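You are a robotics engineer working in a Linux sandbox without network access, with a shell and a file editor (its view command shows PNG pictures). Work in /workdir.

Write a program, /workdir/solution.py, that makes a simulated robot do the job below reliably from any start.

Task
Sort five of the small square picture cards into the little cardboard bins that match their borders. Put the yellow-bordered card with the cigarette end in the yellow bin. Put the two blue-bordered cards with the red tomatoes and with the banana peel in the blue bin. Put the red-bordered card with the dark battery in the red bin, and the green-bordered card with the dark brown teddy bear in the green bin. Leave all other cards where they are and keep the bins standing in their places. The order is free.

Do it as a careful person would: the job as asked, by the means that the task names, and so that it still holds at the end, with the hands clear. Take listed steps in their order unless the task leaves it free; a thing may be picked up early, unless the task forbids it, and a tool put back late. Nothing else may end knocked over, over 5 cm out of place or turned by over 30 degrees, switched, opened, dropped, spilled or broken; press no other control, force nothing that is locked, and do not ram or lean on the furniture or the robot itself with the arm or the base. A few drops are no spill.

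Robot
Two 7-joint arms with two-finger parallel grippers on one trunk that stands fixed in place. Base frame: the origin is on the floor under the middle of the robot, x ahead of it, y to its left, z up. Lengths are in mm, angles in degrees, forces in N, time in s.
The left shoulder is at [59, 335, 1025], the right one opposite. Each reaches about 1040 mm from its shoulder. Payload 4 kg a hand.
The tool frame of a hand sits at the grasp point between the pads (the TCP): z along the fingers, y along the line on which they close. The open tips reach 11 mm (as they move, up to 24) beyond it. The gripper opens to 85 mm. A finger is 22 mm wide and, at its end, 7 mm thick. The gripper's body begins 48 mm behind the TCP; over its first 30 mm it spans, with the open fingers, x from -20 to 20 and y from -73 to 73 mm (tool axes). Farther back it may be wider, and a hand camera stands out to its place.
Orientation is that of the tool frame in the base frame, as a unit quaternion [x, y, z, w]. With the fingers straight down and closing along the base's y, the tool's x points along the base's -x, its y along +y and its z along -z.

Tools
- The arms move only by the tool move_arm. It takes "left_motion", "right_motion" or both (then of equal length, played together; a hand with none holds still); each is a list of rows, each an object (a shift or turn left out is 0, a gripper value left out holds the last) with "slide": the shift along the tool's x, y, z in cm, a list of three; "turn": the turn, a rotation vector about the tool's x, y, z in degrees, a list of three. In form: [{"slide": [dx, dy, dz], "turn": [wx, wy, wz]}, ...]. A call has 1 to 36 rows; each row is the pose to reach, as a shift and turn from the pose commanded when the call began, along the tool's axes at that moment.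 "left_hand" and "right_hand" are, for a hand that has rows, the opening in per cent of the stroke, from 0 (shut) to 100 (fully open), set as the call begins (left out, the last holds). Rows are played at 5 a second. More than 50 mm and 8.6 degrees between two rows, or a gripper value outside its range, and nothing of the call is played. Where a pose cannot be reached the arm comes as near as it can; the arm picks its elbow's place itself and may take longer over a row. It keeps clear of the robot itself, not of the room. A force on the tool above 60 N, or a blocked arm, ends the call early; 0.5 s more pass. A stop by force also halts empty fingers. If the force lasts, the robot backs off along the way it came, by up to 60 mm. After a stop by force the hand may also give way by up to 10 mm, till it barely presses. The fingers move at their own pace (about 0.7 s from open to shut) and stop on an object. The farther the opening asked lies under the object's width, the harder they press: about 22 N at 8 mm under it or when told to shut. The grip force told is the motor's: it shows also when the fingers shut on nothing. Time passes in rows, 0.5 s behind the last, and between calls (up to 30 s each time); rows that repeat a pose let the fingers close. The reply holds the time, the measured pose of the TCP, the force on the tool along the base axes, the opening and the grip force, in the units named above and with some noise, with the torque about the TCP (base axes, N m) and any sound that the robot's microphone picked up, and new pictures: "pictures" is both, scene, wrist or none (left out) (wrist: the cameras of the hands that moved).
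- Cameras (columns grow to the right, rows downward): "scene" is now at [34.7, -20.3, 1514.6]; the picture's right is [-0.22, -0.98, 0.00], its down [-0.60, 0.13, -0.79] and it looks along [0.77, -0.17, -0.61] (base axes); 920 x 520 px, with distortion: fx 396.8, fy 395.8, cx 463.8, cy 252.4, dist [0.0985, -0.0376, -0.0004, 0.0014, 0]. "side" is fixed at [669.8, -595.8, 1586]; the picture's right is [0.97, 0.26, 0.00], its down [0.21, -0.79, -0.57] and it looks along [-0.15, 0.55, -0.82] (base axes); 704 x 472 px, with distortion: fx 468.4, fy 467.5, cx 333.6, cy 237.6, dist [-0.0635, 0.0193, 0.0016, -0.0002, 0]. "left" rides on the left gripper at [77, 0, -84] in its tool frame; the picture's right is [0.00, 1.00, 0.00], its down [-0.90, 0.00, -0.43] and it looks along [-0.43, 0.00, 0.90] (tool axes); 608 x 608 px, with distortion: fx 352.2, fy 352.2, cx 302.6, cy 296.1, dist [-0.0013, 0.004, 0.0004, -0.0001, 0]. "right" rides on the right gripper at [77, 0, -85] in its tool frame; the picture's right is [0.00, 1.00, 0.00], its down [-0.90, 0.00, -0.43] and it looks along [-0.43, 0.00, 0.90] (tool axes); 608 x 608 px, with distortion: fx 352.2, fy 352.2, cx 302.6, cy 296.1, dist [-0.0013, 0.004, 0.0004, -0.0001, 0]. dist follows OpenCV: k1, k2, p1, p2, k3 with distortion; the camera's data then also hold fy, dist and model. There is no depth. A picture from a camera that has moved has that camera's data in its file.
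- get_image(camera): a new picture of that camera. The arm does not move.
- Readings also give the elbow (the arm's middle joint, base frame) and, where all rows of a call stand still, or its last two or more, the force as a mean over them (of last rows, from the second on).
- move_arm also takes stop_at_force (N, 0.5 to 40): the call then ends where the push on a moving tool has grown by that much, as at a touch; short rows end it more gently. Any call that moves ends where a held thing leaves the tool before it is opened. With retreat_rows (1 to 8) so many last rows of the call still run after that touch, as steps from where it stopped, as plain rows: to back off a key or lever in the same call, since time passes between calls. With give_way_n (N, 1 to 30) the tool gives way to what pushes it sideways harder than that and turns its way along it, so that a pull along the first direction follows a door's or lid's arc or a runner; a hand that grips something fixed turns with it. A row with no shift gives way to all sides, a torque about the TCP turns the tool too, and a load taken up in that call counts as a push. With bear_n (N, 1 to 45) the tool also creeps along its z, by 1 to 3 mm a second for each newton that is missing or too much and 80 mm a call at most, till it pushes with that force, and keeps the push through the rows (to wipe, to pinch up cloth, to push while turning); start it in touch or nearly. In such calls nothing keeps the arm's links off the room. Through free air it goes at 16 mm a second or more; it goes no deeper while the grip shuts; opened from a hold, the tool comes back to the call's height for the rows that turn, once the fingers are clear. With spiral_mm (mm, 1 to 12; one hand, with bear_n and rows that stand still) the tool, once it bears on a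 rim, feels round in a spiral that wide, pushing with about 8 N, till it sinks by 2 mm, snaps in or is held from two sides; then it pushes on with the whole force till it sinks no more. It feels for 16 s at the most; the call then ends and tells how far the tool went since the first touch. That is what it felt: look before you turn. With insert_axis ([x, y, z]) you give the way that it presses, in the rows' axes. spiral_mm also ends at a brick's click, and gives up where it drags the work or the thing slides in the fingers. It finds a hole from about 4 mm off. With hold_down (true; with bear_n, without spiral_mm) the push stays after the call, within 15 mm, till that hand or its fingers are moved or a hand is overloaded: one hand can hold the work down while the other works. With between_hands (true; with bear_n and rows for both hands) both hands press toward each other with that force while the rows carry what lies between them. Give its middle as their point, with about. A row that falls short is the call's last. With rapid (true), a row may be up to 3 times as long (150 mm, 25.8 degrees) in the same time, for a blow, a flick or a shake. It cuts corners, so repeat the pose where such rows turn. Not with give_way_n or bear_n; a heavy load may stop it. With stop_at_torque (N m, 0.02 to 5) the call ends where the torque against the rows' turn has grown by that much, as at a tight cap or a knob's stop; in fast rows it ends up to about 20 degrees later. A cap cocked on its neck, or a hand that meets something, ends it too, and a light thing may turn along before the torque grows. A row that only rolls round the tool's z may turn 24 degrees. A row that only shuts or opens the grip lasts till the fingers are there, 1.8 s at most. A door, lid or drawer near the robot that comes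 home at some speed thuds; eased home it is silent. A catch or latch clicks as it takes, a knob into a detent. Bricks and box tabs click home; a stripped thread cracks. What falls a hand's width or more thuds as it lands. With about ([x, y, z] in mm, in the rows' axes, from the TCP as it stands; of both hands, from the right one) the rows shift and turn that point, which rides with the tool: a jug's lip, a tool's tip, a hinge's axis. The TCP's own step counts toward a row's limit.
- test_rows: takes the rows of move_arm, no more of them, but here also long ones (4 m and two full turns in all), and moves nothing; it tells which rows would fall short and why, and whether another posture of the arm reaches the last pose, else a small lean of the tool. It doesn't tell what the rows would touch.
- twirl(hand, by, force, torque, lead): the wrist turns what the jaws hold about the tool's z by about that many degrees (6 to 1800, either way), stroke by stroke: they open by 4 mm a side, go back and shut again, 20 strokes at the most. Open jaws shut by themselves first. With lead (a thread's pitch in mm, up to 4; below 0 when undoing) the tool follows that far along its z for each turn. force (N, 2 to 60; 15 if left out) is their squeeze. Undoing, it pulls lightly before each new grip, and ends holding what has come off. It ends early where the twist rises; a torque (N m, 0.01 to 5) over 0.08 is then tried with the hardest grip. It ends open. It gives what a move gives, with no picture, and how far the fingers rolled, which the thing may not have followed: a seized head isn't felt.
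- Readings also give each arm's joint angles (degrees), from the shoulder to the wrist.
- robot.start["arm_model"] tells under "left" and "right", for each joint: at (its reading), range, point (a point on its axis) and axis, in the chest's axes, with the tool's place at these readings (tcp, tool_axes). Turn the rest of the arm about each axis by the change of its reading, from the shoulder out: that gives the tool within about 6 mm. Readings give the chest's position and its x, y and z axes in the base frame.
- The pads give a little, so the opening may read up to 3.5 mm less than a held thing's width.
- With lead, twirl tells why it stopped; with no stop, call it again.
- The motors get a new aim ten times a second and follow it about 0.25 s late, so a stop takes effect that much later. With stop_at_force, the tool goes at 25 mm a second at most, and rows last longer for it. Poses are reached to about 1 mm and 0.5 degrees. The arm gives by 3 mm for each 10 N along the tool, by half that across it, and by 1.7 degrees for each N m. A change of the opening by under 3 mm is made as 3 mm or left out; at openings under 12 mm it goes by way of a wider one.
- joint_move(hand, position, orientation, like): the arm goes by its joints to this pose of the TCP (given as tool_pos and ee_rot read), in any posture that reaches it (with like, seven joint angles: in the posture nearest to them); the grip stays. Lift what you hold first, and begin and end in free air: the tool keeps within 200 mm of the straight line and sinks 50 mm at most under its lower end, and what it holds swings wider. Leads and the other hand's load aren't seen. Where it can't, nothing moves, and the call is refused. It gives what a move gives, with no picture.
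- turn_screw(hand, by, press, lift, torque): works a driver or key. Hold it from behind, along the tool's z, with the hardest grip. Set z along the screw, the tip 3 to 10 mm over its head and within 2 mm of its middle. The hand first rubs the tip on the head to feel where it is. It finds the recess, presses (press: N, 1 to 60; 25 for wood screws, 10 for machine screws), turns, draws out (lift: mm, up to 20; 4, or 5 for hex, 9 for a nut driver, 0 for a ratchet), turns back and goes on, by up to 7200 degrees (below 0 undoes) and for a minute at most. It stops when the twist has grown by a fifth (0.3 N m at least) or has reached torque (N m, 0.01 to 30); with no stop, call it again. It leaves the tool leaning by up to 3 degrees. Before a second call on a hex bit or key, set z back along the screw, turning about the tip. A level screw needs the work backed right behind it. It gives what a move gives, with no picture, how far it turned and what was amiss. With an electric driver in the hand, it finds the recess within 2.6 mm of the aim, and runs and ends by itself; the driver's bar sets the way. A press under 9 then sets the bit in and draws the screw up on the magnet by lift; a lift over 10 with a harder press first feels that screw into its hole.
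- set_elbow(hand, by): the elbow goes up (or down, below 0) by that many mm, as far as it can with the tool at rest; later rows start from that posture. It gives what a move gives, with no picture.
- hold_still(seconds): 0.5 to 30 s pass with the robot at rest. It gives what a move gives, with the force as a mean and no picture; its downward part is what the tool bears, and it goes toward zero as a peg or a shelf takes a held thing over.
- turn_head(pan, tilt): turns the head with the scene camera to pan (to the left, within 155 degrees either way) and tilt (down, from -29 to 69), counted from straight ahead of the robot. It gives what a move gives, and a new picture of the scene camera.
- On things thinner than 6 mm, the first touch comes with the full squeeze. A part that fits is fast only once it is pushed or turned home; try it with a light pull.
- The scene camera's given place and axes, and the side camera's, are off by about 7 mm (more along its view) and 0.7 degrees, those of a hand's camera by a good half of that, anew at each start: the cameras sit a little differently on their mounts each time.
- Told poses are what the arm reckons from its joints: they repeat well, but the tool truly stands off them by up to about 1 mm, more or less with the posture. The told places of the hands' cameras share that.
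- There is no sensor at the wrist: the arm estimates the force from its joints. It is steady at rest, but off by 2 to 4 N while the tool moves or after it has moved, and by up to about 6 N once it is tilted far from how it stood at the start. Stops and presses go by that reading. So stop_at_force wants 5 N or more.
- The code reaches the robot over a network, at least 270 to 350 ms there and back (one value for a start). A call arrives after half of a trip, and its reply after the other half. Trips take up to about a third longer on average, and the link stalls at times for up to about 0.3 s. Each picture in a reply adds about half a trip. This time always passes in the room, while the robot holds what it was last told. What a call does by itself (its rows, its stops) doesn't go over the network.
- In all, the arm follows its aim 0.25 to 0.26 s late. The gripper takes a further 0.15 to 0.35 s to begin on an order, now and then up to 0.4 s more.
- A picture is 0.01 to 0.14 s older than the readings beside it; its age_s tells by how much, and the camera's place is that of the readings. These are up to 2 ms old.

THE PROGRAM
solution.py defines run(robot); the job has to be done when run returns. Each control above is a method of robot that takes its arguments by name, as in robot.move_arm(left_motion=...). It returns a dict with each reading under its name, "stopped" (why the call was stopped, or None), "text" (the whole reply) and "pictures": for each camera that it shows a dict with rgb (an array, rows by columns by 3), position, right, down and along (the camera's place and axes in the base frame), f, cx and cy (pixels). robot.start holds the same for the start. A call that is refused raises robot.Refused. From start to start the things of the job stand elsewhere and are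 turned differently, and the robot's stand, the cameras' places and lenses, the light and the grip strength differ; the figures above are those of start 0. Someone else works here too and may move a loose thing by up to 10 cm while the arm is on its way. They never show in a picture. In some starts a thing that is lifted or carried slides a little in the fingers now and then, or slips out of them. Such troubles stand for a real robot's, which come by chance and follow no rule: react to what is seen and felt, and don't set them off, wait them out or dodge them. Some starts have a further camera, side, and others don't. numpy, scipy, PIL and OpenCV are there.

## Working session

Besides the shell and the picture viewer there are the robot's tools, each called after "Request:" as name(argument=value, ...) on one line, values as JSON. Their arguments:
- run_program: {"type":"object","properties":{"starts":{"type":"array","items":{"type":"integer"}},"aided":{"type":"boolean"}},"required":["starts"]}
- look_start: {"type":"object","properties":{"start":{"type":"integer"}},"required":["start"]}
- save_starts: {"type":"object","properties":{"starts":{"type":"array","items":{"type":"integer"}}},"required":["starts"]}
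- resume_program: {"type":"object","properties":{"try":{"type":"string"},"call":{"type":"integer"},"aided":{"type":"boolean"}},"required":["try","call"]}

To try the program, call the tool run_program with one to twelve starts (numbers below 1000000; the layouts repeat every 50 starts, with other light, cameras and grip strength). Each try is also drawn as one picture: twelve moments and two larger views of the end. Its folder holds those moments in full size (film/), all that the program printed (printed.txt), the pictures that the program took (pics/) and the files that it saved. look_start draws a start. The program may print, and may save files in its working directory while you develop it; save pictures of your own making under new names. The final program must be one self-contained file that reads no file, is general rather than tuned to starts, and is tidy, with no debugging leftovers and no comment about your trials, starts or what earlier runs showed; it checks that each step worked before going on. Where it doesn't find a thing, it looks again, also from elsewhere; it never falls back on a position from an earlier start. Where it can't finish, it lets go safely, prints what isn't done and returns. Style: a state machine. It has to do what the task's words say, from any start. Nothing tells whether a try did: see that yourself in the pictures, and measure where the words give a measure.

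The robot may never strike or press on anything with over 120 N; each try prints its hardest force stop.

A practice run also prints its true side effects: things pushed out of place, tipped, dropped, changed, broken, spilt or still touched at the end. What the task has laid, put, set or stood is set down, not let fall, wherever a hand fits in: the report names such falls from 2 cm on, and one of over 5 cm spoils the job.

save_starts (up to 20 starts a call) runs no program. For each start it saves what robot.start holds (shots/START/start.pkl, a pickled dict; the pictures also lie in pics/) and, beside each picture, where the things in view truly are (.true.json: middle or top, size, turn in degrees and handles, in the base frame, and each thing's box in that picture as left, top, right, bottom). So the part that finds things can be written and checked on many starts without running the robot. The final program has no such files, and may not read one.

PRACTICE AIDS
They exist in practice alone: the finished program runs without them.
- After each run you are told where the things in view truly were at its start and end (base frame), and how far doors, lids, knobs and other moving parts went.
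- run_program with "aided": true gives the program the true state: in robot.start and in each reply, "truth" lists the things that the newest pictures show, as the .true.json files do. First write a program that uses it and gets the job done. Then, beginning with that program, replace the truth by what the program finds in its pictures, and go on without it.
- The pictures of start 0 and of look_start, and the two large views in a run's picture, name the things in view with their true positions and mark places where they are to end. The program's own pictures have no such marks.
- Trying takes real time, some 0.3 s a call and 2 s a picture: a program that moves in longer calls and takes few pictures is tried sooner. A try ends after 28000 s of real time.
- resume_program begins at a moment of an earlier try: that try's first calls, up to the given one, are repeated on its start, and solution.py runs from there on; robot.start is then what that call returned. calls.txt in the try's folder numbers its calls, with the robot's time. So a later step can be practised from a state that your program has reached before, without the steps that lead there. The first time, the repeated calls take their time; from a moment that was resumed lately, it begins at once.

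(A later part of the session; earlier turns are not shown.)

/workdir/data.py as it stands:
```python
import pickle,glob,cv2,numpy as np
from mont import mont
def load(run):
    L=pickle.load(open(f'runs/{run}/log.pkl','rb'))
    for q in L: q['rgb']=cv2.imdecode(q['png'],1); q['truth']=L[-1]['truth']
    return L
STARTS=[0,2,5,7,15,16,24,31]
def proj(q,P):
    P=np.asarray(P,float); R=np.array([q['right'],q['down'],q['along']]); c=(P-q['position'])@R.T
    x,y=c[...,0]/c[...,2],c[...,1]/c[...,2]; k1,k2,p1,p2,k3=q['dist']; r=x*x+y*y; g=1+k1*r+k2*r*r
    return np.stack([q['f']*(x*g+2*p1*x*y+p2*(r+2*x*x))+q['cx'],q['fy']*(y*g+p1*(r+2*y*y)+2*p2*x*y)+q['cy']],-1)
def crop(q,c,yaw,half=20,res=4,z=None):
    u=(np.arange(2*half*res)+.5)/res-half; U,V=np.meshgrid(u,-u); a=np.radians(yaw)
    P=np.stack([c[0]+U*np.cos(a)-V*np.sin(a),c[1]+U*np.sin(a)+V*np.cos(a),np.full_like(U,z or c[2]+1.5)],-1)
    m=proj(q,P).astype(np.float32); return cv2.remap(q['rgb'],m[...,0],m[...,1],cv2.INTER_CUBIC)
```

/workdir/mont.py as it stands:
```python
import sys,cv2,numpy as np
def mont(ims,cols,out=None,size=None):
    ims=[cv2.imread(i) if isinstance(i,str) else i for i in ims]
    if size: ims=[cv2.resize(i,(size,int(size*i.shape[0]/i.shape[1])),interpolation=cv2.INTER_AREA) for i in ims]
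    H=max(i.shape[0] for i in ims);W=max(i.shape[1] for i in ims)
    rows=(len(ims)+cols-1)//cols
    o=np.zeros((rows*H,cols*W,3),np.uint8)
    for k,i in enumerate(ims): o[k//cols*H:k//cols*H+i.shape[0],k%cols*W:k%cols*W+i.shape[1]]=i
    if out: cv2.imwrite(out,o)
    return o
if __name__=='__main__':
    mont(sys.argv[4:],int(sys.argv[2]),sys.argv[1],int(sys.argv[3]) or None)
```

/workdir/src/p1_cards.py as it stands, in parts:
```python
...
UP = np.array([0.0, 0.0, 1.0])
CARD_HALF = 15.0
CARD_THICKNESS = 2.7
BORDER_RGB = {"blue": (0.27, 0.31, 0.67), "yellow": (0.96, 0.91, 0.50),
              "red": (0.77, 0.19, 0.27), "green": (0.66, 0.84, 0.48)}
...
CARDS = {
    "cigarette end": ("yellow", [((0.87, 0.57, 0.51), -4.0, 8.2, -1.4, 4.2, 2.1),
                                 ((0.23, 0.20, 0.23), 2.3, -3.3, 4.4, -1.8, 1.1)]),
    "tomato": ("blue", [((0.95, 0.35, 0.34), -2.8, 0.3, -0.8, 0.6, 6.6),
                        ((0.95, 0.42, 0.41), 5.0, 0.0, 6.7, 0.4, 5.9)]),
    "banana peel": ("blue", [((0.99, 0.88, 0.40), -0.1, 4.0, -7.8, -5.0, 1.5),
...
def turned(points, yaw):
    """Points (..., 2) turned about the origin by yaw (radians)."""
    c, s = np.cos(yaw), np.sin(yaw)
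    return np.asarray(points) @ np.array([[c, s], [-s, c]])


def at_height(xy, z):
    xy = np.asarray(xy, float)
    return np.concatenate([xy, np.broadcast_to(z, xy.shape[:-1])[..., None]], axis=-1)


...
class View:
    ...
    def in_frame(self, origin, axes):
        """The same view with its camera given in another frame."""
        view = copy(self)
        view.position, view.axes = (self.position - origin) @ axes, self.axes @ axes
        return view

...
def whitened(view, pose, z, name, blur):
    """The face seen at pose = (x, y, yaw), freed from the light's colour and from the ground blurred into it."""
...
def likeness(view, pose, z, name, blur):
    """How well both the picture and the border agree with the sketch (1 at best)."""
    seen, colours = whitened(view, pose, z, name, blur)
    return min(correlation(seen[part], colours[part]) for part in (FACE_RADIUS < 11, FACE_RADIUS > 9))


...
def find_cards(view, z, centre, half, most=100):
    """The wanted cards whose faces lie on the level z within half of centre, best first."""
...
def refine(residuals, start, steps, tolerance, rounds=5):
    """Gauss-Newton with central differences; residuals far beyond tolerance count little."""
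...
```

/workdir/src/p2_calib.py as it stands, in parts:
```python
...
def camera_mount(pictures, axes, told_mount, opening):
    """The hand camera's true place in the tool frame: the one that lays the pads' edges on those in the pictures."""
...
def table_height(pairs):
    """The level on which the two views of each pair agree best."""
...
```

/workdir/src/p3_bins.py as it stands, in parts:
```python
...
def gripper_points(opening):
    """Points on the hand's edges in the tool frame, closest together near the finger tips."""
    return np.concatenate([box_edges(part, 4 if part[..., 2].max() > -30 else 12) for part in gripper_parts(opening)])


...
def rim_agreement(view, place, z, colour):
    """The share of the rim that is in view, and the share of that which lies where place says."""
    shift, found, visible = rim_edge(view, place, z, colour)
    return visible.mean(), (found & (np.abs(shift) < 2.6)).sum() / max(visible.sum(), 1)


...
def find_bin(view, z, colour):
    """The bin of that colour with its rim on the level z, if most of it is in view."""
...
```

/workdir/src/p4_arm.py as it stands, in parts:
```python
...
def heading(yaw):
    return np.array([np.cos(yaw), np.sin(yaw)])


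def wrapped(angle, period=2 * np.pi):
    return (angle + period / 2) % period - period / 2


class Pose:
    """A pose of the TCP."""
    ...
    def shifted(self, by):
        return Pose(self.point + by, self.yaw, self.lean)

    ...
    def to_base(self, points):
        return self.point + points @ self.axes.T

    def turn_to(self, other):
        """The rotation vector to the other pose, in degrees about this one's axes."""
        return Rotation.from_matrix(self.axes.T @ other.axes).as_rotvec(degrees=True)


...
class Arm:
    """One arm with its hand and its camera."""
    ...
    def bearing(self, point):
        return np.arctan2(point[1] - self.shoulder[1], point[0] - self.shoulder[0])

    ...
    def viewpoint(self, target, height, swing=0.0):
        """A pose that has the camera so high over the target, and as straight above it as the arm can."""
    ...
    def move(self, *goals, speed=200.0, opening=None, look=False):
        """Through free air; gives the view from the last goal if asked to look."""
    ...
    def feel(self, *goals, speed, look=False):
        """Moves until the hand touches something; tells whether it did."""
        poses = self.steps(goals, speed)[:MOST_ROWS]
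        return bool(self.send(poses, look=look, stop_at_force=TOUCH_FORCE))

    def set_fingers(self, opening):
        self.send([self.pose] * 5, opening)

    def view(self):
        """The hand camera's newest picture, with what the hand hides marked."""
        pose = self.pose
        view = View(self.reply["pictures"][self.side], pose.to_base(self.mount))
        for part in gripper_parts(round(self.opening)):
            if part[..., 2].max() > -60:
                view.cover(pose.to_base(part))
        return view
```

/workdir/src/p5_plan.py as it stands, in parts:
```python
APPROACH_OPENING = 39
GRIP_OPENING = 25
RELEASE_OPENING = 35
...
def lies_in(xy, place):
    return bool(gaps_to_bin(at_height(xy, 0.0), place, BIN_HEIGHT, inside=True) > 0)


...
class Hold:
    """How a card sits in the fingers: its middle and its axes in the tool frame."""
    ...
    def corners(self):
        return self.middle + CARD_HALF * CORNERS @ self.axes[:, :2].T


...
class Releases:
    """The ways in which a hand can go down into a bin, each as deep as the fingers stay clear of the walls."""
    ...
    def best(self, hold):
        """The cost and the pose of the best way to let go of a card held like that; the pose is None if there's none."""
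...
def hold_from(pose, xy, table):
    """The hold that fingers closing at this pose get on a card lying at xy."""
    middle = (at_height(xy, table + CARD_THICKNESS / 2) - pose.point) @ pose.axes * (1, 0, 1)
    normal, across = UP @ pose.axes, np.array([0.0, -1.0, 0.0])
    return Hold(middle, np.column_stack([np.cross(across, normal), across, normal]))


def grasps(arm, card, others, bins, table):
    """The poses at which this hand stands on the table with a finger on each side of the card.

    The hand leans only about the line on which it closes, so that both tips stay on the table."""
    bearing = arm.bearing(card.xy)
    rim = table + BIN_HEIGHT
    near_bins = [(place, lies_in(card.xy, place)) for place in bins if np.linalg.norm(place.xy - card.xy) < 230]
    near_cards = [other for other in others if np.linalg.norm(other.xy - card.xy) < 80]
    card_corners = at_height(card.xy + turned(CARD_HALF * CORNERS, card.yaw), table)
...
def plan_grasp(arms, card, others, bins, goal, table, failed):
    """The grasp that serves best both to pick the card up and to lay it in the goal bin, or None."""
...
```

View /workdir/start0/pics/000_scene.png

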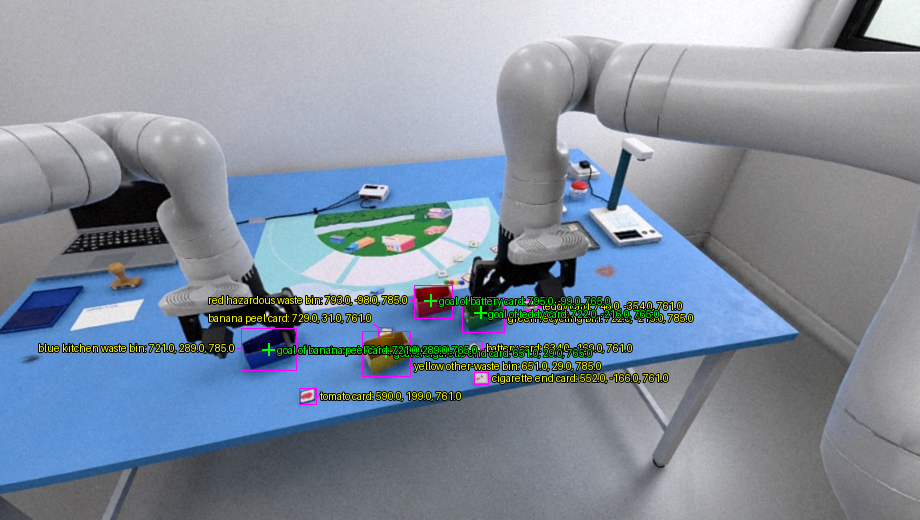

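```bash
cd /workdir; ls -t v | head -30; ls runs/005_start0 runs/005_start0/pics; cat runs/005_start0/log.txt | cut -c1-220 | sed -n 1,60p; head -c 1500 runs/005_start0/calls.txt; cat t7.py t6.py | head -60
```

```text
a.png
b.png
runs/005_start0:
calls.txt
film
film.png
log.pkl
log.txt
pics
printed.txt
solution.py

runs/005_start0/pics:
000_left.json
000_left.png
000_right.json
000_right.png
000_scene.json
000_scene.png
000_side.json
000_side.png
008_right.json
008_right.png
011_right.json
011_right.png
039_left.json
039_left.png
042_left.json
042_left.png
044_left.json
044_left.png
051_left.json
051_left.png
054_left.json
054_left.png
056_left.json
056_left.png
063_left.json
063_left.png
066_left.json
066_left.png
073_right.json
073_right.png
turn 3.2 [519.9, 299.6, 1100.0] F [0.7, -3.1, -0.1] T [0.53, -0.04, -0.14] open 85.1 0.1 [-9.2, 21.6, -20.1, 71.0, 7.2, 88.3, 80.2] None
turn 6.4 [520.1, -299.9, 1099.6] F [-0.5, 0.1, 2.8] T [-0.08, 0.19, 0.02] open 85.1 0.0 [-15.2, 23.5, -30.4, 70.2, 11.4, 89.5, 76.7] None
turn 9.6 [519.9, -300.3, 1100.9] F [0.2, -1.8, 1.6] T [0.28, 0.03, 0.02] open 85.1 0.1 [-3.7, 20.9, -11.5, 71.1, 4.3, 88.3, -7.3] None
pose 11.8 [600.2, 99.5, 949.5] F [-0.3, 1.1, -0.2] T [0.17, 0.03, 0.08] open 30.4 0.0 [-20.9, 48.8, -37.1, 82.3, -28.5, 54.3, 101.8] None
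pose 13.7 [599.9, -38.7, 899.7] F [-0.3, 1.9, 0.4] T [0.56, -0.1, 0.23] open 30.4 0.1 [-22.0, 82.7, -57.4, 82.5, -43.7, 41.8, 132.3] None
gripper_x 15.9 [520.2, -28.5, 1059.5] F [1.9, -2.2, 0.3] T [0.33, 0.27, -0.08] open 85.1 0.1 [25.9, 35.2, -15.8, 56.1, 9.5, 89.8, -39.1] None
roll 19.5 [599.2, -39.5, 899.5] F [-0.6, 1.1, 0.4] T [0.55, 0.03, -0.06] open 30.4 0.1 [-15.9, 75.2, -42.1, 82.6, -62.0, 52.3, 52.3] None
gripper_y 20.5 [519.9, -29.3, 1059.7] F [1.1, -3.0, 0.1] T [0.44, 0.26, 0.09] open 85.1 0.1 [25.7, 35.0, -15.9, 56.4, 9.3, 89.6, -38.9] None
park 23.5 [549.8, -400.1, 1097.8] F [-0.9, -0.1, -0.1] T [0.0, 0.11, 0.14] open 85.1 0.0 [-14.3, 26.2, -10.3, 63.5, 4.3, 90.9, 5.1] None
back 27.2 [580.1, 300.0, 948.8] F [1.4, -1.5, 0.8] T [0.38, 0.27, -0.23] open 40.5 0.1 [4.4, 32.9, 2.3, 79.4, -1.6, 67.5, -2.0] None
pre 29.8 [599.8, 399.4, 793.4] F [-0.4, -0.4, 0.5] T [0.18, -0.19, -0.32] open 40.5 0.0 [-6.0, 47.4, 2.3, 83.8, -1.8, 49.3, 9.0] None
touch 32.2 [599.7, 399.7, 782.6] F [0.0, -1.6, 2.8] T [0.38, -0.15, -0.22] open 40.5 0.2 [-6.2, 48.1, 2.2, 84.7, -2.0, 47.2, 8.9] stopped in row 8 (left hand): the force on the tool changed by as much as was asked; the c
LEAN 0 760.106553347813
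up 34.0 [599.2, 400.6, 818.8] F [1.0, -1.0, 2.4] T [0.34, 0.19, -0.06] open 40.5 0.1 [-6.8, 44.9, 1.8, 83.3, -2.0, 52.0, 9.6] None
pre 35.9 [601.2, 400.3, 794.8] F [-1.2, -1.6, 0.8] T [0.24, -0.29, -0.28] open 40.5 0.0 [-8.1, 42.4, 0.3, 96.2, -3.2, 31.3, 10.9] None
touch 38.6 [600.0, 400.7, 784.1] F [1.5, -1.7, 2.7] T [0.41, 0.3, -0.11] open 40.5 0.1 [-8.2, 43.5, 0.3, 96.7, -3.3, 29.9, 11.0] stopped in row 9 (left hand): the force on the tool changed by as much as was asked; the co
LEAN 10 760.0381493906235
up 39.6 [599.9, 400.0, 819.5] F [1.0, -0.7, 0.5] T [0.1, 0.14, -0.25] open 40.5 0.0 [-7.8, 40.0, 0.7, 95.1, -2.9, 35.4, 10.4] None
pre 40.8 [601.2, 399.7, 795.0] F [0.0, -0.3, 2.8] T [0.17, 0.18, -0.15] open 40.5 0.1 [-11.5, 39.8, -3.3, 107.2, -4.5, 13.1, 13.8] None
touch 43.4 [599.5, 399.9, 784.7] F [0.3, -1.3, 1.7] T [0.34, 0.07, 0.01] open 40.5 0.0 [-11.9, 40.9, -3.7, 107.7, -4.4, 11.6, 14.0] stopped in row 9 (left hand): the force on the tool changed by as much as was asked; the
LEAN 20 759.800852588316
up 44.4 [600.4, 399.6, 819.4] F [1.7, -1.7, -0.9] T [0.4, 0.15, 0.1] open 40.5 0.0 [-11.2, 36.8, -2.8, 106.6, -4.6, 16.7, 13.1] None
pre 45.6 [599.7, 399.5, 795.6] F [-0.7, -1.2, 0.3] T [0.43, -0.17, -0.14] open 40.5 0.0 [-17.7, 39.7, -10.0, 116.7, -4.2, -5.2, 16.0] None
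touch 48.1 [600.0, 400.4, 784.9] F [-0.5, 0.3, 1.1] T [0.12, -0.02, -0.11] open 40.5 0.3 [-17.1, 41.2, -9.4, 117.0, -4.2, -7.3, 16.0] stopped in row 8 (left hand): the force on the tool changed by as much as was asked; t
LEAN 30 759.920103780536
up 49.1 [599.8, 400.0, 819.9] F [0.8, -0.6, -1.1] T [0.31, -0.17, -0.05] open 40.5 0.0 [-17.6, 36.4, -9.8, 116.4, -4.5, -1.9, 15.7] None
pre 50.4 [600.6, 400.2, 794.3] F [1.7, 0.0, 1.0] T [0.27, 0.33, -0.31] open 40.5 0.1 [-22.7, 43.3, -14.8, 125.2, -0.5, -26.5, 15.9] None
touch 53.0 [599.7, 400.2, 784.2] F [0.7, -1.0, 1.9] T [0.42, 0.2, -0.07] open 40.5 0.0 [-22.4, 44.8, -14.4, 125.4, -0.4, -28.1, 16.0] stopped in row 9 (left hand): the force on the tool changed by as much as was asked; t
LEAN 40 759.8983564789471
up 54.0 [599.6, 399.8, 820.1] F [0.9, -0.2, -1.1] T [0.31, 0.06, -0.21] open 40.5 0.0 [-22.9, 39.1, -15.2, 125.4, -0.7, -22.9, 15.2] None
hover 56.9 [590.6, 200.4, 842.2] F [-0.9, -2.1, -0.4] T [0.32, -0.2, -0.19] open 40.5 0.0 [18.2, 43.3, 7.7, 81.7, -6.1, 55.5, -13.1] None
pre 58.1 [589.9, 198.6, 791.6] F [-0.5, -0.1, 1.1] T [0.03, -0.31, -0.27] open 40.5 0.0 [17.6, 47.5, 6.9, 84.1, -7.0, 48.8, -12.4] None
touch 60.5 [590.0, 198.7, 782.2] F [-0.2, -2.5, 2.7] T [0.38, 0.01, -0.16] open 40.5 0.3 [17.6, 48.3, 6.8, 84.4, -7.0, 47.7, -12.4] stopped in row 8 (left hand): the force on the tool changed by as much as was asked; the
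grip 62.7 [590.1, 198.5, 783.6] F [-0.7, -0.8, 3.0] T [0.29, -0.34, -0.27] open 29.9 22.0 [17.6, 48.2, 6.8, 84.4, -7.0, 47.8, -12.4] None
held 65.2 [589.6, 198.1, 850.9] F [0.5, -0.2, -0.6] T [0.07, -0.01, -0.2] open 29.9 21.6 [17.9, 42.4, 7.3, 81.4, -6.1, 56.5, -13.2] None
{'name': 'tomato card', 'centre': [589.0, 198.0, 829.0], 'size': [30.0, 30.0, 3.0], 'yaw': 95.0, 'tilt': 0, 'foot_top_z': [828.0, 831.0]}
shake 66.8 [589.8, 298.5, 853.9] F [-1.2, -2.3, 0.0] T [0.37, -0.21, -0.2] open 29.9 21.3 [7.4, 40.6, 7.0, 84.7, -5.5, 55.1, -2.7] None
held 68.2 [590.7, 200.2, 851.1] F [0.7, -0.3, -0.2] T [0.06, 0.1, -0.24] open 29.9 21.6 [17.8, 42.6, 7.2, 81.1, -5.5, 56.8, -13.5] None
{'name': 'tomato card', 'centre': [590.0, 200.0, 829.0], 'size': [30.0, 30.0, 3.0], 'yaw': 94.0, 'tilt': 0, 'foot_top_z': [827.0, 831.0]}
down 70.2 [590.3, 198.4, 785.6] F [1.7, 0.5, 2.3] T [0.13, 0.17, -0.04] open 29.9 21.6 [17.5, 47.9, 6.4, 84.5, -6.3, 47.7, -12.9] None
let 72.4 [590.3, 198.5, 785.6] F [1.7, 0.5, 2.3] T [0.12, 0.18, -0.02] open 40.0 0.0 [17.5, 47.9, 6.4, 84.5, -6.2, 47.7, -12.9] None
hover 74.2 [592.5, 198.1, 845.4] F [0.2, -0.9, -0.8] T [0.34, -0.04, 0.0] open 40.0 0.1 [26.3, 34.9, 12.8, 103.8, -1.6, 23.3, -18.7] None
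pre 75.5 [592.3, 198.1, 794.7] F [1.2, -0.2, 0.4] T [0.19, -0.02, -0.06] open 40.0 0.1 [25.7, 40.5, 11.8, 105.9, -2.3, 15.5, -18.8] None
touch 78.0 [593.0, 198.0, 784.8] F [-0.5, -0.6, 2.3] T [0.19, 0.09, -0.07] open 40.0 0.0 [25.5, 41.7, 11.5, 106.0, -2.5, 14.2, -18.8] stopped in row 8 (left hand): the force on the tool changed by as much as was asked; t
grip 80.2 [593.1, 197.9, 785.8] F [0.1, -1.4, 3.5] T [0.34, 0.06, 0.0] open 29.9 10.7 [25.5, 41.6, 11.6, 106.0, -2.5, 14.3, -18.8] None
held 82.0 [591.9, 198.4, 853.7] F [1.8, -1.8, -2.2] T [0.41, 0.11, -0.05] open 29.9 10.8 [26.6, 33.9, 13.1, 103.6, -1.4, 24.3, -18.7] None
{'name': 'tomato card', 'centre': [589.0, 198.0, 830.0], 'size': [30.0, 30.0, 3.0], 'yaw': 93.0, 'tilt': 0, 'foot_top_z': [828.0, 831.0]}
shake 83.7 [593.1, 298.0, 854.8] F [1.4, 0.0, 0.6] T [0.06, 0.24, -0.04] open 29.9 10.8 [9.3, 31.8, 6.4, 107.1, -2.2, 21.4, -5.6] None
held 85.1 [592.9, 198.5, 855.0] F [0.3, -1.2, 0.7] T [0.14, -0.03, -0.14] open 29.9 10.4 [26.7, 33.9, 13.2, 103.4, -1.2, 24.6, -19.0] None
{'name': 'tomato card', 'centre': [590.0, 198.0, 831.0], 'size': [30.0, 30.0, 3.0], 'yaw': 93.0, 'tilt': 0, 'foot_top_z': [829.0, 832.0]}
down 87.1 [591.9, 197.6, 787.5] F [1.0, -0.3, 2.1] T [0.1, 0.19, -0.18] open 29.9 11.0 [25.6, 41.3, 11.6, 106.2, -2.3, 14.3, -19.0] None
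let 89.3 [592.1, 197.6, 787.7] F [1.3, -0.3, 2.2] T [0.12, 0.19, -0.17] open 40.5 0.1 [25.6, 41.3, 11.6, 106.1, -2.3, 14.5, -18.9] None
hover 90.9 [585.8, 198.4, 845.2] F [1.7, -0.1, 0.8] T [0.2, 0.21, -0.16] open 40.5 0.1 [39.6, 34.5, 25.0, 119.8, -2.3, -3.8, -22.9] None
pre 92.1 [585.1, 197.4, 794.2] F [-0.3, -0.9, 0.6] T [0.29, 0.05, -0.09] open 40.5 0.0 [38.4, 42.0, 22.8, 121.3, -3.9, -12.9, -24.4] None
touch 94.4 [585.3, 197.4, 784.6] F [1.2, 0.2, 2.8] T [0.24, 0.32, 0.04] open 40.5 0.1 [37.9, 43.4, 22.3, 121.3, -4.1, -14.2, -24.6] stopped in row 8 (left hand): the force on the tool changed by as much as was asked; the
grip 96.8 [585.3, 197.2, 785.4] F [1.3, -0.2, 3.7] T [0.26, 0.13, -0.11] open 29.9 10.5 [37.9, 43.2, 22.2, 121.0, -4.0, -13.4, -24.5] None
held 98.6 [584.8, 198.1, 854.0] F [-0.4, -0.2, -1.8] T [0.2, -0.07, -0.27] open 29.9 10.8 [41.1, 33.5, 26.5, 119.5, -3.4, -2.2, -22.2] None
{'name': 'tomato card', 'centre': [588.0, 198.0, 830.0], 'size': [30.0, 30.0, 3.0], 'yaw': 93.0, 'tilt': 0, 'foot_top_z': [828.0, 832.0]}
shake 100.2 [585.2, 298.1, 855.2] F [1.1, -1.6, -0.2] T [0.27, 0.03, -0.1] open 29.9 10.5 [15.4, 30.0, 12.4, 124.1, 7.5, -8.5, -17.2] None
held 101.6 [585.3, 197.2, 854.3] F [1.7, 1.6, -1.1] T [-0.08, 0.02, -0.24] open 29.9 10.8 [41.9, 33.7, 27.1, 119.7, -5.1, -2.8, -20.9] None
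1 3.2 s move_arm
2 6.4 s move_arm
3 9.6 s move_arm
4 11.8 s move_arm
5 13.7 s move_arm
6 15.9 s move_arm
7 19.5 s move_arm
8 20.5 s move_arm
9 23.5 s move_arm
10 27.2 s move_arm
11 29.8 s move_arm
12 32.2 s move_arm
13 34.0 s move_arm
14 35.9 s move_arm
15 38.6 s move_arm
16 39.6 s move_arm
17 40.8 s move_arm
18 43.4 s move_arm
19 44.4 s move_arm
20 45.6 s move_arm
21 48.1 s move_arm
22 49.1 s move_arm
23 50.4 s move_arm
24 53.0 s move_arm
25 54.0 s move_arm
26 56.9 s move_arm
27 58.1 s move_arm
28 60.5 s move_arm
29 62.7 s move_arm
30 65.2 s move_arm
31 66.8 s move_arm
32 68.2 s move_arm
33 70.2 s move_arm
34 72.4 s move_arm
35 74.2 s move_arm
36 75.5 s move_arm
37 78.0 s move_arm
38 80.2 s move_arm
39 82.0 s move_arm
40 83.7 s move_arm
41 85.1 s move_arm
42 87.1 s move_arm
43 89.3 s move_arm
44 90.9 s move_arm
45 92.1 s move_arm
46 94.4 s move_arm
47 96.8 s move_arm
48 98.6 s move_arm
49 100.2 s move_arm
50 101.6 s move_arm
51 105.3 s move_arm
52 107.2 s move_arm
53 110.5 s move_arm
54 113.7 s move_arm
55 116.1 s move_arm
from data import *
import time
for f in ('p1_cards','p2_calib','p3_bins'): exec(open(f'src/{f}.py').read())
mounts=pickle.load(open('mounts.pkl','rb'))
for s in STARTS:
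    V=[]
    for q in load(f'004_start{s}'):
        h=q['cam']
        if q['tag']!='survey': continue
        R=Rotation.from_quat(q['read'][h+'_ee_rot']).as_matrix(); p=np.array(q['read'][h+'_tool_pos'])
        v=View(q); v.position=p+R@mounts[s,h]
        for part in gripper_parts(round(q['read'][h+'_opening']))[:13]: v.cover(p+part@R.T)
        V.append(v)
    t=time.time()
    print(s,table_height([(V[0],V[4]),(V[1],V[7])]),round(time.time()-t,1),[float(table_height([(V[a],V[b])])) for a,b in((0,4),(1,7),(2,3),(5,6))])
from data import *
import time
for f in ('p1_cards','p2_calib','p3_bins'): exec(open(f'src/{f}.py').read())
mounts=pickle.load(open('mounts.pkl','rb'))
B={'yellow':'yellow other-waste bin','blue':'blue kitchen waste bin','red':'red hazardous waste bin','green':'green recycling bin'}
res={};neg=[];t0=time.time();n=0
for s in STARTS:
    for i,q in enumerate(load(f'004_start{s}')):
        h=q['cam']
        if h not in('left','right'): continue
        R=Rotation.from_quat(q['read'][h+'_ee_rot']).as_matrix(); p=np.array(q['read'][h+'_tool_pos'])
        v=View(q); v.position=p+R@mounts[s,h]; n+=1
        for part in gripper_parts(round(q['read'][h+'_opening']))[:13]: v.cover(p+part@R.T)
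        if s==0 and i==16: cv2.imwrite('v/a.png',(q['rgb'][...,::-1]*.8+50*(1-v.clear[...,None])*np.array([0,0,1])).astype(np.uint8)[300:])
        for c in B:
            DBG=[]; b=find_bin(v,810,c); t=q['truth'][B[c]]; T=Bin(np.array(t['centre'][:2]),np.radians(t['yaw']))
            vis,ag=rim_agreement(v,T,810,c)
            for pl,a1,a2 in DBG:
                if np.linalg.norm(pl.xy-T.xy)>9 or abs((np.degrees(pl.yaw-T.yaw)+180)%360-180)>8: neg.append((round(a1*a2,2),round(a2,2),s,i,c,round(np.linalg.norm(pl.xy-T.xy))))
            if b: res.setdefault((c,q['tag']==B[c]),[]).append([*turned(b.xy-T.xy,-T.yaw),(np.degrees(b.yaw-T.yaw)+180)%360-180,rim_agreement(v,b,810,c)[1]])
            elif vis>.8: print('miss',s,i,q['tag'],c,vis,[(round(a,2),round(b,2)) for _,a,b in DBG])
print((time.time()-t0)/n)
for k in sorted(res): r=np.array(res[k]); print(k,len(r),r.mean(0).round(2),r.min(0).round(1),r.max(0).round(1))
print([tuple(map(str,x)) for x in sorted(neg)[-8:]])
```

```bash
cd /workdir; python mont.py v/a.png 3 500 runs/005_start0/pics/{039_left,044_left,051_left,063_left,073_right}.png runs/004_start7/pics/$(ls runs/004_start7/pics | grep png | sed -n 8p)
```

```text
(no output)
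```

View /workdir/v/a.png

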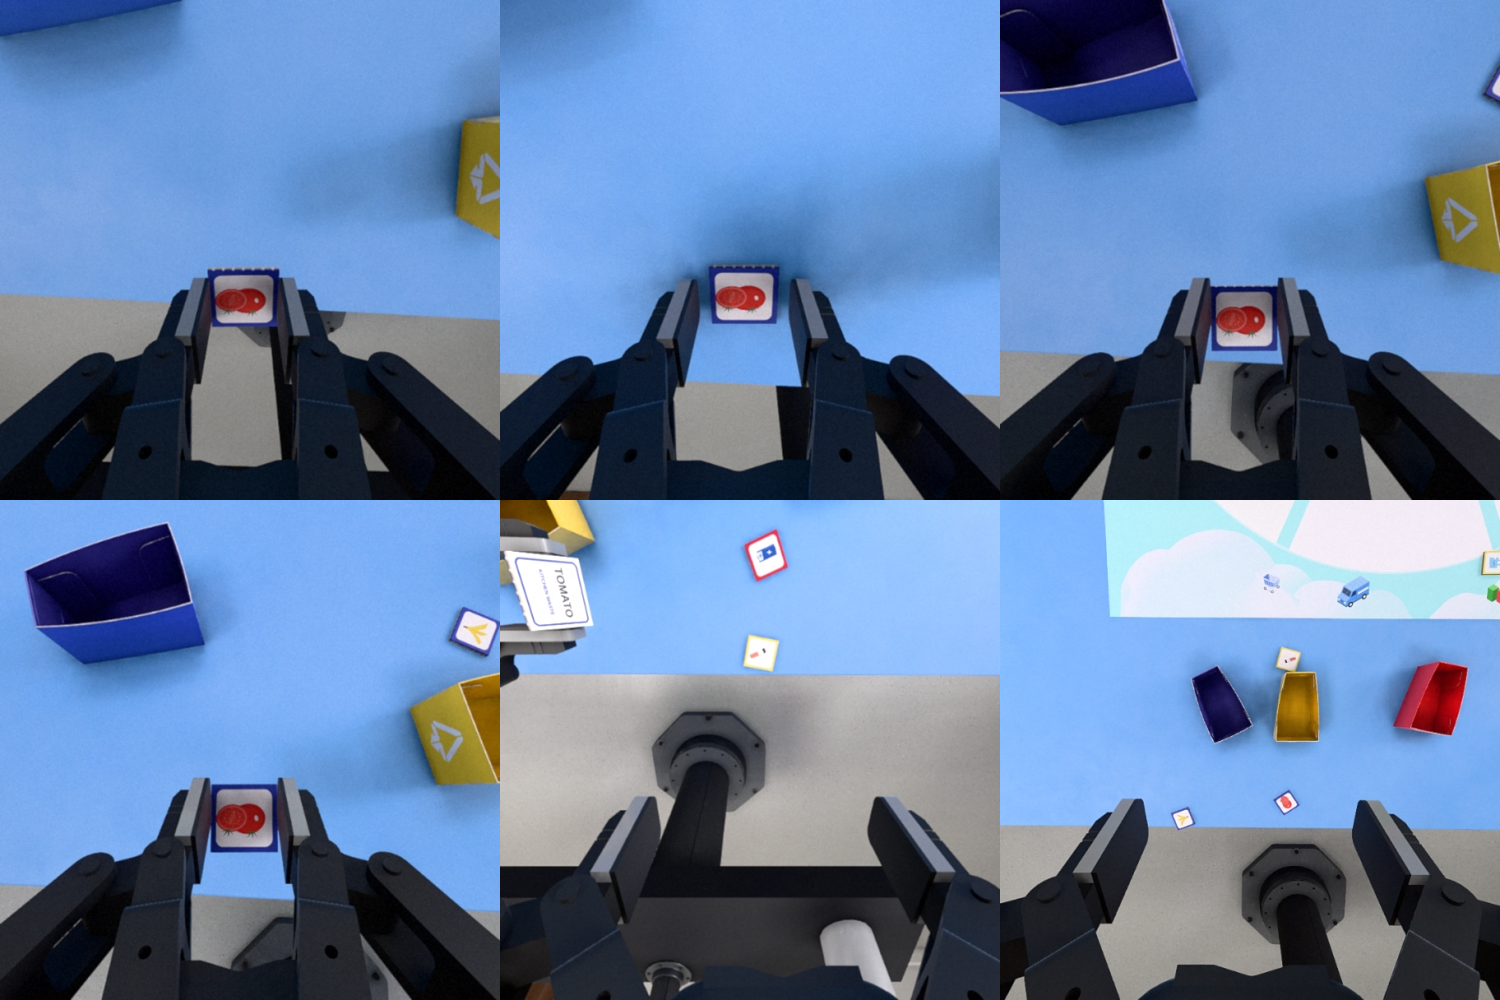

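```bash
cd /workdir; cat > src/p6_job.py <<'EOF'


SURE = 0.85
PLAUSIBLE = 0.65
MOST_ATTEMPTS = 8
MOST_ENTRIES = 4
MOST_MISHAPS = 8
CLEARANCE = 16.0
ALIGN_HEIGHT = 14.0


class State(Enum):
    SURVEY = auto()
    CHOOSE = auto()
    SEARCH = auto()
    APPROACH = auto()
    ALIGN = auto()
    GRASP = auto()
    LIFT = auto()
    CARRY = auto()
    LOWER = auto()
    RELEASE = auto()
    VERIFY = auto()
    SET_DOWN = auto()
    RECOVER = auto()
    FINISH = auto()
    DONE = auto()


class Job:
    """The state machine: each state is the method of its name, and returns the next state."""

    def __init__(self, robot):
        self.robot = robot
        self.arms = [Arm(robot, side) for side in ("left", "right")]
        self.arm = self.arms[0]
        self.table, self.touches = None, []
        self.cards, self.bins, self.missing = {}, {}, set()
        self.todo, self.sorted = list(CARDS), set()
        self.attempts = dict.fromkeys(CARDS, 0)
        self.failed = {name: [] for name in CARDS}
        self.plan = self.hold = None
        self.entries = self.mishaps = 0

    def run(self):
        state = State.SURVEY
        while state is not State.DONE:
            try:
                state = self.step(state)
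            except (Interrupted, self.robot.Refused) as trouble:
                print(f"{state.name} was cut short: {trouble}")
                self.mishaps += 1
                state = State.RECOVER if self.mishaps < MOST_MISHAPS + 3 else State.DONE
        for name, (colour, _) in CARDS.items():
            if name not in self.sorted:
                print(f"Not done: the {name} card was not seen in the {colour} bin.")

    def step(self, state):
        return getattr(self, state.name.lower())()

    @property
    def name(self):
        return self.todo[0]

    @property
    def colour(self):
        return CARDS[self.name][0]

    @property
    def rim(self):
        return self.table + BIN_HEIGHT

    @property
    def face(self):
        return self.table + CARD_THICKNESS

    def raised(self, pose):
        """The pose, lifted if need be so that the hand and its card pass over the bins."""
        points = gripper_points(GRIP_OPENING)
        if self.hold:
            points = np.concatenate([points, self.hold.corners()])
        return pose.shifted(UP * max(0.0, self.rim + CLEARANCE - pose.to_base(points)[:, 2].min()))

    def rise(self):
        clear = self.raised(self.arm.pose)
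        if clear.point[2] - self.arm.pose.point[2] > 4:
            self.arm.move(clear, speed=80)

    def use(self, arm):
        """Makes this the working arm, with the other one out of its way."""
        if arm is not self.arm:
            self.rise()
            self.arm.park()
            self.arm = arm

    def look_at(self, xy, height, swing=0.0, opening=None):
        self.rise()
        pose = self.raised(self.arm.viewpoint(at_height(xy, self.table), height, swing))
        return self.arm.move(pose, opening=opening, look=True)

    def note_bins(self, view):
        """Takes down the bins in this view; gives their colours."""
        seen = {colour: find_bin(view, self.rim, colour) for colour in BORDER_RGB}
        seen = {colour: place for colour, place in seen.items() if place}
        self.bins.update(seen)
        self.missing -= set(seen)
        return set(seen)

    def note_cards(self, sightings):
        """Takes down the best sighting of each card, if it is good enough; gives their names."""
        seen = {}
        for card in sorted(sightings, key=lambda card: card.likeness):
            shaded = any(lies_in(card.xy, place) for place in self.bins.values())
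            if card.likeness > (PLAUSIBLE if shaded else SURE):
                seen[card.name] = card
        for name, card in seen.items():
            colour = CARDS[name][0]
            if colour in self.bins and lies_in(card.xy, self.bins[colour]):
                self.sorted.add(name)
        self.cards.update(seen)
        self.missing -= set(seen)
        return set(seen)

    def neighbours(self):
        return [card for name, card in self.cards.items() if name != self.name and name not in self.sorted]

    def make_plan(self, arms, neighbours):
        self.plan = plan_grasp(arms, self.cards[self.name], neighbours, self.bins.values(), self.bins[self.colour],
                               self.table, self.failed[self.name])
        return self.plan

    def survey(self):
        """Two pictures from each hand give the cameras' true places, the table's height, the bins and the cards."""
        pairs = []
        for arm in self.arms:
            arm.park()
        for arm in self.arms:
            replies = []
            for y in (120, 380):
                arm.move(arm.viewpoint(np.array([700.0, arm.sign * y, arm.shoulder[2]]), 165), look=True)
                replies.append(arm.reply)
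            pairs.append(arm.calibrate(replies))
        self.table = table_height(pairs) - CARD_THICKNESS / 2
        sightings = []
        for view in sum(pairs, []):
            self.note_bins(view)
            sightings += find_cards(view, self.face, view.position[:2], 300)
        self.note_cards(sightings)
        self.missing = (set(CARDS) - set(self.cards)) | (set(BORDER_RGB) - set(self.bins))
        self.arms[1].park()
        return State.CHOOSE

    def choose(self):
        """Takes the next card, and the arm that suits it."""
        self.todo = [name for name in self.todo if name not in self.sorted and self.attempts[name] < MOST_ATTEMPTS]
        self.todo.sort(key=lambda name: self.attempts[name] // 3)
        if not self.todo or self.mishaps >= MOST_MISHAPS:
            return State.FINISH
        self.attempts[self.name] += 1
        if {self.name, self.colour} & self.missing:
            return State.SEARCH
        if not self.make_plan(self.arms, self.neighbours()):
            self.missing.add(self.name)
            return State.CHOOSE
        self.use(self.plan.arm)
        return State.APPROACH

    def search(self):
        """Looks for a missing card or bin: round where it was last, into the bins, then all over the table."""
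        wanted = {self.name, self.colour} & self.missing
        known = {**self.cards, **self.bins}
        last = [known[key].xy for key in wanted if key in known]
        spots = [place.xy for place in self.bins.values()]
        spots += [np.array([x, y], float) for x in (570, 710, 850) for y in (-420, -140, 140, 420)]
        spots.sort(key=lambda xy: np.linalg.norm(xy - last[0]) if last else xy[1])
        for xy in last + spots:
            if xy[1] * self.arm.sign < -100:
                self.use(next(arm for arm in self.arms if arm is not self.arm))
            view = self.look_at(xy, 300)
            self.note_bins(view)
            self.note_cards(find_cards(view, self.face, xy, 200, 40))
            if not wanted & self.missing:
                return State.CHOOSE
        self.attempts[self.name] += 3
        return State.CHOOSE

    def approach(self):
        """Looks at the card and what stands round it from straight above, and settles the grasp."""
        expected = self.cards[self.name].xy
        view = self.look_at(expected, 280, opening=APPROACH_OPENING)
        self.note_bins(view)
        sightings = find_cards(view, self.face, expected, 140, 25)
        if self.name not in self.note_cards(sightings):
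            self.missing.add(self.name)
            return State.SEARCH
        xy = self.cards[self.name].xy
        neighbours = self.neighbours() + [card for card in sightings if np.linalg.norm(card.xy - xy) > 28]
        if np.linalg.norm(xy - expected) > 25 or self.name in self.sorted or not self.make_plan([self.arm], neighbours):
            return State.CHOOSE
        return State.ALIGN

    def align(self):
        """Brings the open fingers just over the card, and corrects the grasp by a close picture."""
        card, pose = self.cards[self.name], self.plan.pose
        self.arm.move(self.raised(pose))
        if self.arm.feel(pose.shifted(ALIGN_HEIGHT * UP), speed=25, look=True):
            return self.give_up_grasp()
        seen = [each for each in find_cards(self.arm.view(), self.face, card.xy, 10, 3)
                if each.name == self.name and each.likeness > PLAUSIBLE]
        if not seen:
            return self.give_up_grasp() if self.plan.card_in_view else State.GRASP
        self.cards[self.name], turn = seen[0], wrapped(seen[0].yaw - card.yaw, np.pi / 2)
        if np.linalg.norm(seen[0].xy - card.xy) > 7 or abs(turn) > np.radians(8):
            return State.CHOOSE
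        point = at_height(seen[0].xy + turned(pose.point[:2] - card.xy, turn), pose.point[2])
        self.plan.pose = Pose(point, pose.yaw + turn, turned(pose.lean, turn))
        return State.GRASP

    def give_up_grasp(self):
        self.failed[self.name].append(self.plan.key)
        return State.CHOOSE

    def grasp(self):
        """Sets the finger tips on the table beside the card and closes them gently."""
        arm, pose = self.arm, self.plan.pose
        touched = arm.feel(pose.shifted(8 * UP), pose.shifted(-8 * UP), speed=10)
        ground = arm.pose.to_base(gripper_points(APPROACH_OPENING))[:, 2].min()
        if not touched or ground > self.table + 7:
            return self.give_up_grasp()
        self.plan.pose = arm.pose
        arm.set_fingers(GRIP_OPENING)
        if not arm.holds_something or arm.opening > 2 * CARD_HALF + 2.5:
            arm.set_fingers(APPROACH_OPENING)
            return self.give_up_grasp()
        self.touches.append(ground)
        self.table = min(self.touches)
        self.hold, self.entries = hold_from(arm.pose, self.cards[self.name].xy, ground), 0
        return State.LIFT

    def lift(self):
        view = self.arm.move(self.raised(self.arm.pose), speed=80, look=True)
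        return self.check_hold(view) or State.CARRY

    def check_hold(self, view):
        """Takes down how the card sits in the fingers; gives the state to go to if it is gone or sits badly."""
        if not self.arm.holds_something:
            return self.lose_card()
        hold = measure_hold(view.in_frame(self.arm.pose.point, self.arm.pose.axes), self.hold, self.name)
        if hold is None:
            return State.SET_DOWN
        self.hold = hold
        return None

    def lose_card(self):
        print(f"The {self.name} card slipped out of the fingers.")
        self.cards[self.name].xy, self.hold = self.arm.pose.to_base(self.hold.middle)[:2], None
        self.missing.add(self.name)
        return State.SEARCH

    def carry(self):
        """Takes the card to just short of its bin, from where the camera sees the whole rim."""
        self.entries += 1
        if self.entries > MOST_ENTRIES:
            return State.SET_DOWN
        xy = self.bins[self.colour].xy
        outward = heading(self.arm.bearing(xy))
        for beyond, height in ((10, 190), (0, 320), (-100, 320)):
            view = self.look_at(xy + beyond * outward, height)
            found = self.colour in self.note_bins(view)
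            trouble = self.check_hold(view)
            if trouble or found:
                return trouble or State.LOWER
        self.missing.add(self.colour)
        return State.SET_DOWN

    def lower(self):
        """Checks rim and card once more from over the bin, then goes down into it."""
        arm, place, hold = self.arm, self.bins[self.colour], self.hold
        pose = Releases(arm, place, self.table).best(hold)[1]
        if pose is None:
            return State.SET_DOWN
        view = arm.move(self.raised(pose), speed=120, look=True)
        trouble = self.check_hold(view)
        if trouble:
            return trouble
        slid = np.abs(self.hold.corners() - hold.corners()).max() > 2.5
        if slid or rim_agreement(view, place, self.rim, self.colour)[1] < 0.5:
            return State.CARRY
        arm.feel(pose, speed=25)
        if not arm.holds_something:
            return self.lose_card()
        return State.RELEASE if arm.pose.point[2] < pose.point[2] + 5 else State.CARRY

    def release(self):
        self.cards[self.name].xy, self.hold = self.arm.pose.to_base(self.hold.middle)[:2], None
        self.arm.set_fingers(RELEASE_OPENING)
        return State.VERIFY

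    def verify(self):
        """Looks whether the bin still stands and the card lies in it."""
        xy = self.bins[self.colour].xy
        self.missing |= {self.name, self.colour}
        view = self.look_at(xy, 250)
        self.note_bins(view)
        self.note_cards(find_cards(view, self.face, xy, 60, 12))
        return State.CHOOSE

    def set_down(self):
        """Lays the card back where it came from."""
        self.rise()
        self.arm.move(self.raised(self.plan.pose))
        self.arm.feel(self.plan.pose.shifted(2 * UP), speed=20)
        self.hold = None
        self.arm.set_fingers(APPROACH_OPENING)
        return self.give_up_grasp()

    def recover(self):
        """Goes on after a move that was cut short."""
        if self.table is None:
            return State.SURVEY
        if self.hold and not self.arm.holds_something:
            return self.lose_card()
        self.rise()
        return State.SET_DOWN if self.hold else State.CHOOSE

    def finish(self):
        self.rise()
        self.arm.park()
        return State.DONE


def run(robot):
    Job(robot).run()
EOF
python - <<'EOF'
import re
p='/workdir/src/p4_arm.py'; s=open(p).read()
s=s.replace('''    def view(self):
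        """The hand camera's newest picture''','''    def park(self):
        self.move(Pose(self.shoulder + (420, self.sign * 170, 50), 0.0, (0.0, 0.0)))

    def calibrate(self, replies):
        """Finds the camera's true place from the pictures in these replies; gives their views."""
        pictures = [reply["pictures"][self.side] for reply in replies]
        self.mount = camera_mount(pictures, self.pose.axes, self.mount, self.opening)
        return [self.view() for self.reply in replies]

    def view(self):
        """The hand camera's newest picture''')
open(p,'w').write(s)
p='/workdir/src/p5_plan.py'; s=open(p).read()
s=s.replace('''def grasps(arm,''','''def measure_hold(view, hold, name):
    """The hold that a view in the tool frame shows, or None. The card may have slid along the pads, or tilted."""
    def moved(change):
        return Hold(hold.middle + hold.axes @ (change[0], 0, change[1]),
                    hold.axes @ Rotation.from_rotvec([0, change[2], 0]).as_matrix())

    def face(change, quarter):
        trial = moved(change)
        return view.in_frame(trial.middle, trial.axes), np.array([0, 0, quarter * np.pi / 2]), CARD_THICKNESS / 2, name, 0.5

    trials = [((slide, 0, tilt), quarter) for slide in range(-12, 13, 2)
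              for tilt in np.radians([0, -20, 20]) for quarter in range(4)]
    change, quarter = max(trials, key=lambda trial: likeness(*face(*trial)))
    change = refine(lambda x: np.subtract(*whitened(*face(x, quarter))).ravel(), change, (0.4, 0.4, 0.03), 0.15, 8)
    return moved(change) if likeness(*face(change, quarter)) > 0.6 else None


def grasps(arm,''')
open(p,'w').write(s)
EOF
sed -i '/least_squares/d' src/p1_cards.py
cat > dev_tail.py <<'EOF'


import pickle, time, traceback
_run = run
def run(robot):
    L = open('log.txt', 'w'); REC = []; TR = {}
    TN={'tomato':'tomato card','banana peel':'banana peel card','cigarette end':'cigarette end card','battery':'battery card','teddy bear':'teddy card','yellow':'yellow other-waste bin','blue':'blue kitchen waste bin','red':'red hazardous waste bin','green':'green recycling bin'}
    def log(*a): print(*a, file=L); L.flush()
    r1 = lambda v: np.round(np.asarray(v, float), 1).tolist()
    def note(rep, args):
        tr = rep.get('truth') or []
        if isinstance(tr, dict): tr = tr['things']
        for t in tr:
            o = TR.get(t['name'])
            if o and (np.linalg.norm(np.subtract(o['centre'], t['centre'])) > 1.8 or abs(o.get('tilt', 0) - t.get('tilt', 0)) > 3): log('      TRUTH', t['name'], o['centre'], '->', t['centre'], t.get('yaw'), t.get('tilt'))
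            TR[t['name']] = t
        q = {k: v for k, v in rep.items() if k != 'pictures'}
        q['pictures'] = {c: {k: v for k, v in p.items() if k != 'rgb'} for c, p in (rep.get('pictures') or {}).items()}
        q['args'] = args; q['TR'] = dict(TR); q['state'] = G.get('STATE'); REC.append(q)
    G = globals(); note(robot.start, None)
    _send = Arm.send
    def send(self, poses, opening=None, look=False, **o):
        r = _send(self, poses, opening, look, **o); s = self.side; rep = self.reply; g = poses[-1]
        note(rep, dict(side=s, goal=(g.point, g.yaw, g.lean), mount=self.mount))
        log(f'   #{len(REC)-1} t{rep["t"]} {s[0]} n{len(poses)}', r1(g.point), 'yaw', round(np.degrees(g.yaw)), 'lean', r1(np.degrees(g.lean)), 'err', r1(self.pose.point - g.point), r1(np.linalg.norm(self.pose.turn_to(g))), 'op', self.opening, rep[s + '_grip_force'], 'F', r1(np.linalg.norm(rep[s + '_force'])), 'PIC' if look else '', (r or '')[:110])
        return r
    Arm.send = send
    _step = Job.step
    def step(self, state):
        G['STATE'] = (state.name, self.todo[0] if self.todo else None)
        log(state.name, self.todo[:1]); t = time.process_time(); n = _step(self, state); t = time.process_time() - t
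        if state.name == 'SURVEY': log('   table', self.table, 'missing', self.missing)
        if state.name in ('CHOOSE', 'APPROACH') and self.plan and n.name in ('APPROACH', 'ALIGN'): log('   plan', self.plan.key, r1(self.plan.cost), self.plan.card_in_view)
        if t > 1.5: log('   cpu', r1(t))
        return n
    Job.step = step
    def err(k, xy): return r1(xy - TR[TN[k]]['centre'][:2]) if TN[k] in TR else ''
    def wrap(name, f):
        o = G[name]
        def w(*a, **k):
            r = o(*a, **k); f(r, *a); return r
        G[name] = w
    wrap('find_cards', lambda r, *a: log('     cards', [(c.name[:3] + ('~' if getattr(c, 'face_down', 0) else ''), round(c.likeness, 2), err(c.name, c.xy) or r1(c.xy)) for c in r[:6] if c.likeness > .5]))
    wrap('find_bin', lambda r, v, z, c: r and log('     bin', c, r1(r.xy), round(np.degrees(r.yaw)), err(c, r.xy)))
    wrap('measure_hold', lambda r, v, h, n, *a: log('     hold', r1(h.middle), r1(np.degrees(np.arctan2(h.axes[2, 0], h.axes[0, 0]))), '->', r and (r1(r.middle), r1(np.degrees(np.arctan2(r.axes[2, 0], r.axes[0, 0]))))))
    try: _run(robot)
    except Exception: log(traceback.format_exc()); print(traceback.format_exc()[-600:])
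    finally: pickle.dump(REC, open('rec.pkl', 'wb')); print('calls', len(REC) - 1, 't', REC[-1]['t'])
EOF
cat > build.sh <<'EOF'
#!/bin/bash
cd /workdir; cat src/p*.py > solution.py
[ "$1" = dev ] && cat dev_tail.py >> solution.py
python -m py_compile solution.py && wc -l solution.py
EOF
chmod +x build.sh; cp solution.py exp_old.py; ./build.sh dev; python --version
```

```text
1142 solution.py
Python 3.13.15
```

Request:
run_program(starts=[0], aided=true)

```text
start 0: the program ran to its end; ended at 482 s after 151 calls; force stops 0; side effects: none; picture: runs/006_start0/film.png
truly, at the start (base frame, mm): cigarette end card middle [552.0, -166.0, 761.0], turned -10.0 degrees; yellow other-waste bin middle [651.0, 29.0, 785.0], turned -165.0 degrees; tomato card middle [590.0, 199.0, 761.0], turned 94.0 degrees; blue kitchen waste bin middle [721.0, 289.0, 785.0], turned 19.0 degrees; battery card middle [634.0, -169.0, 761.0], turned -68.0 degrees; red hazardous waste bin middle [793.0, -98.0, 785.0], turned -179.0 degrees; teddy card middle [746.0, -354.0, 761.0], turned 92.0 degrees; green recycling bin middle [722.0, -215.0, 785.0], turned -172.0 degrees; banana peel card middle [729.0, 31.0, 761.0], turned -23.0 degrees
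truly, at the end (base frame, mm): cigarette end card middle [594.0, -87.0, 761.0], turned -7.0 degrees; yellow other-waste bin middle [651.0, 29.0, 785.0], turned -165.0 degrees; tomato card middle [728.0, 285.0, 763.0], turned 111.0 degrees; blue kitchen waste bin middle [721.0, 289.0, 785.0], turned 19.0 degrees; battery card middle [794.0, -96.0, 763.0], turned -89.0 degrees; red hazardous waste bin middle [793.0, -98.0, 785.0], turned -179.0 degrees; teddy card middle [723.0, -213.0, 763.0], turned 98.0 degrees; green recycling bin middle [722.0, -215.0, 785.0], turned -172.0 degrees; banana peel card middle [722.0, 286.0, 766.0], turned 19.0 degrees
Not done: the cigarette end card was not seen in the yellow bin.
calls 151 t 481.7
```

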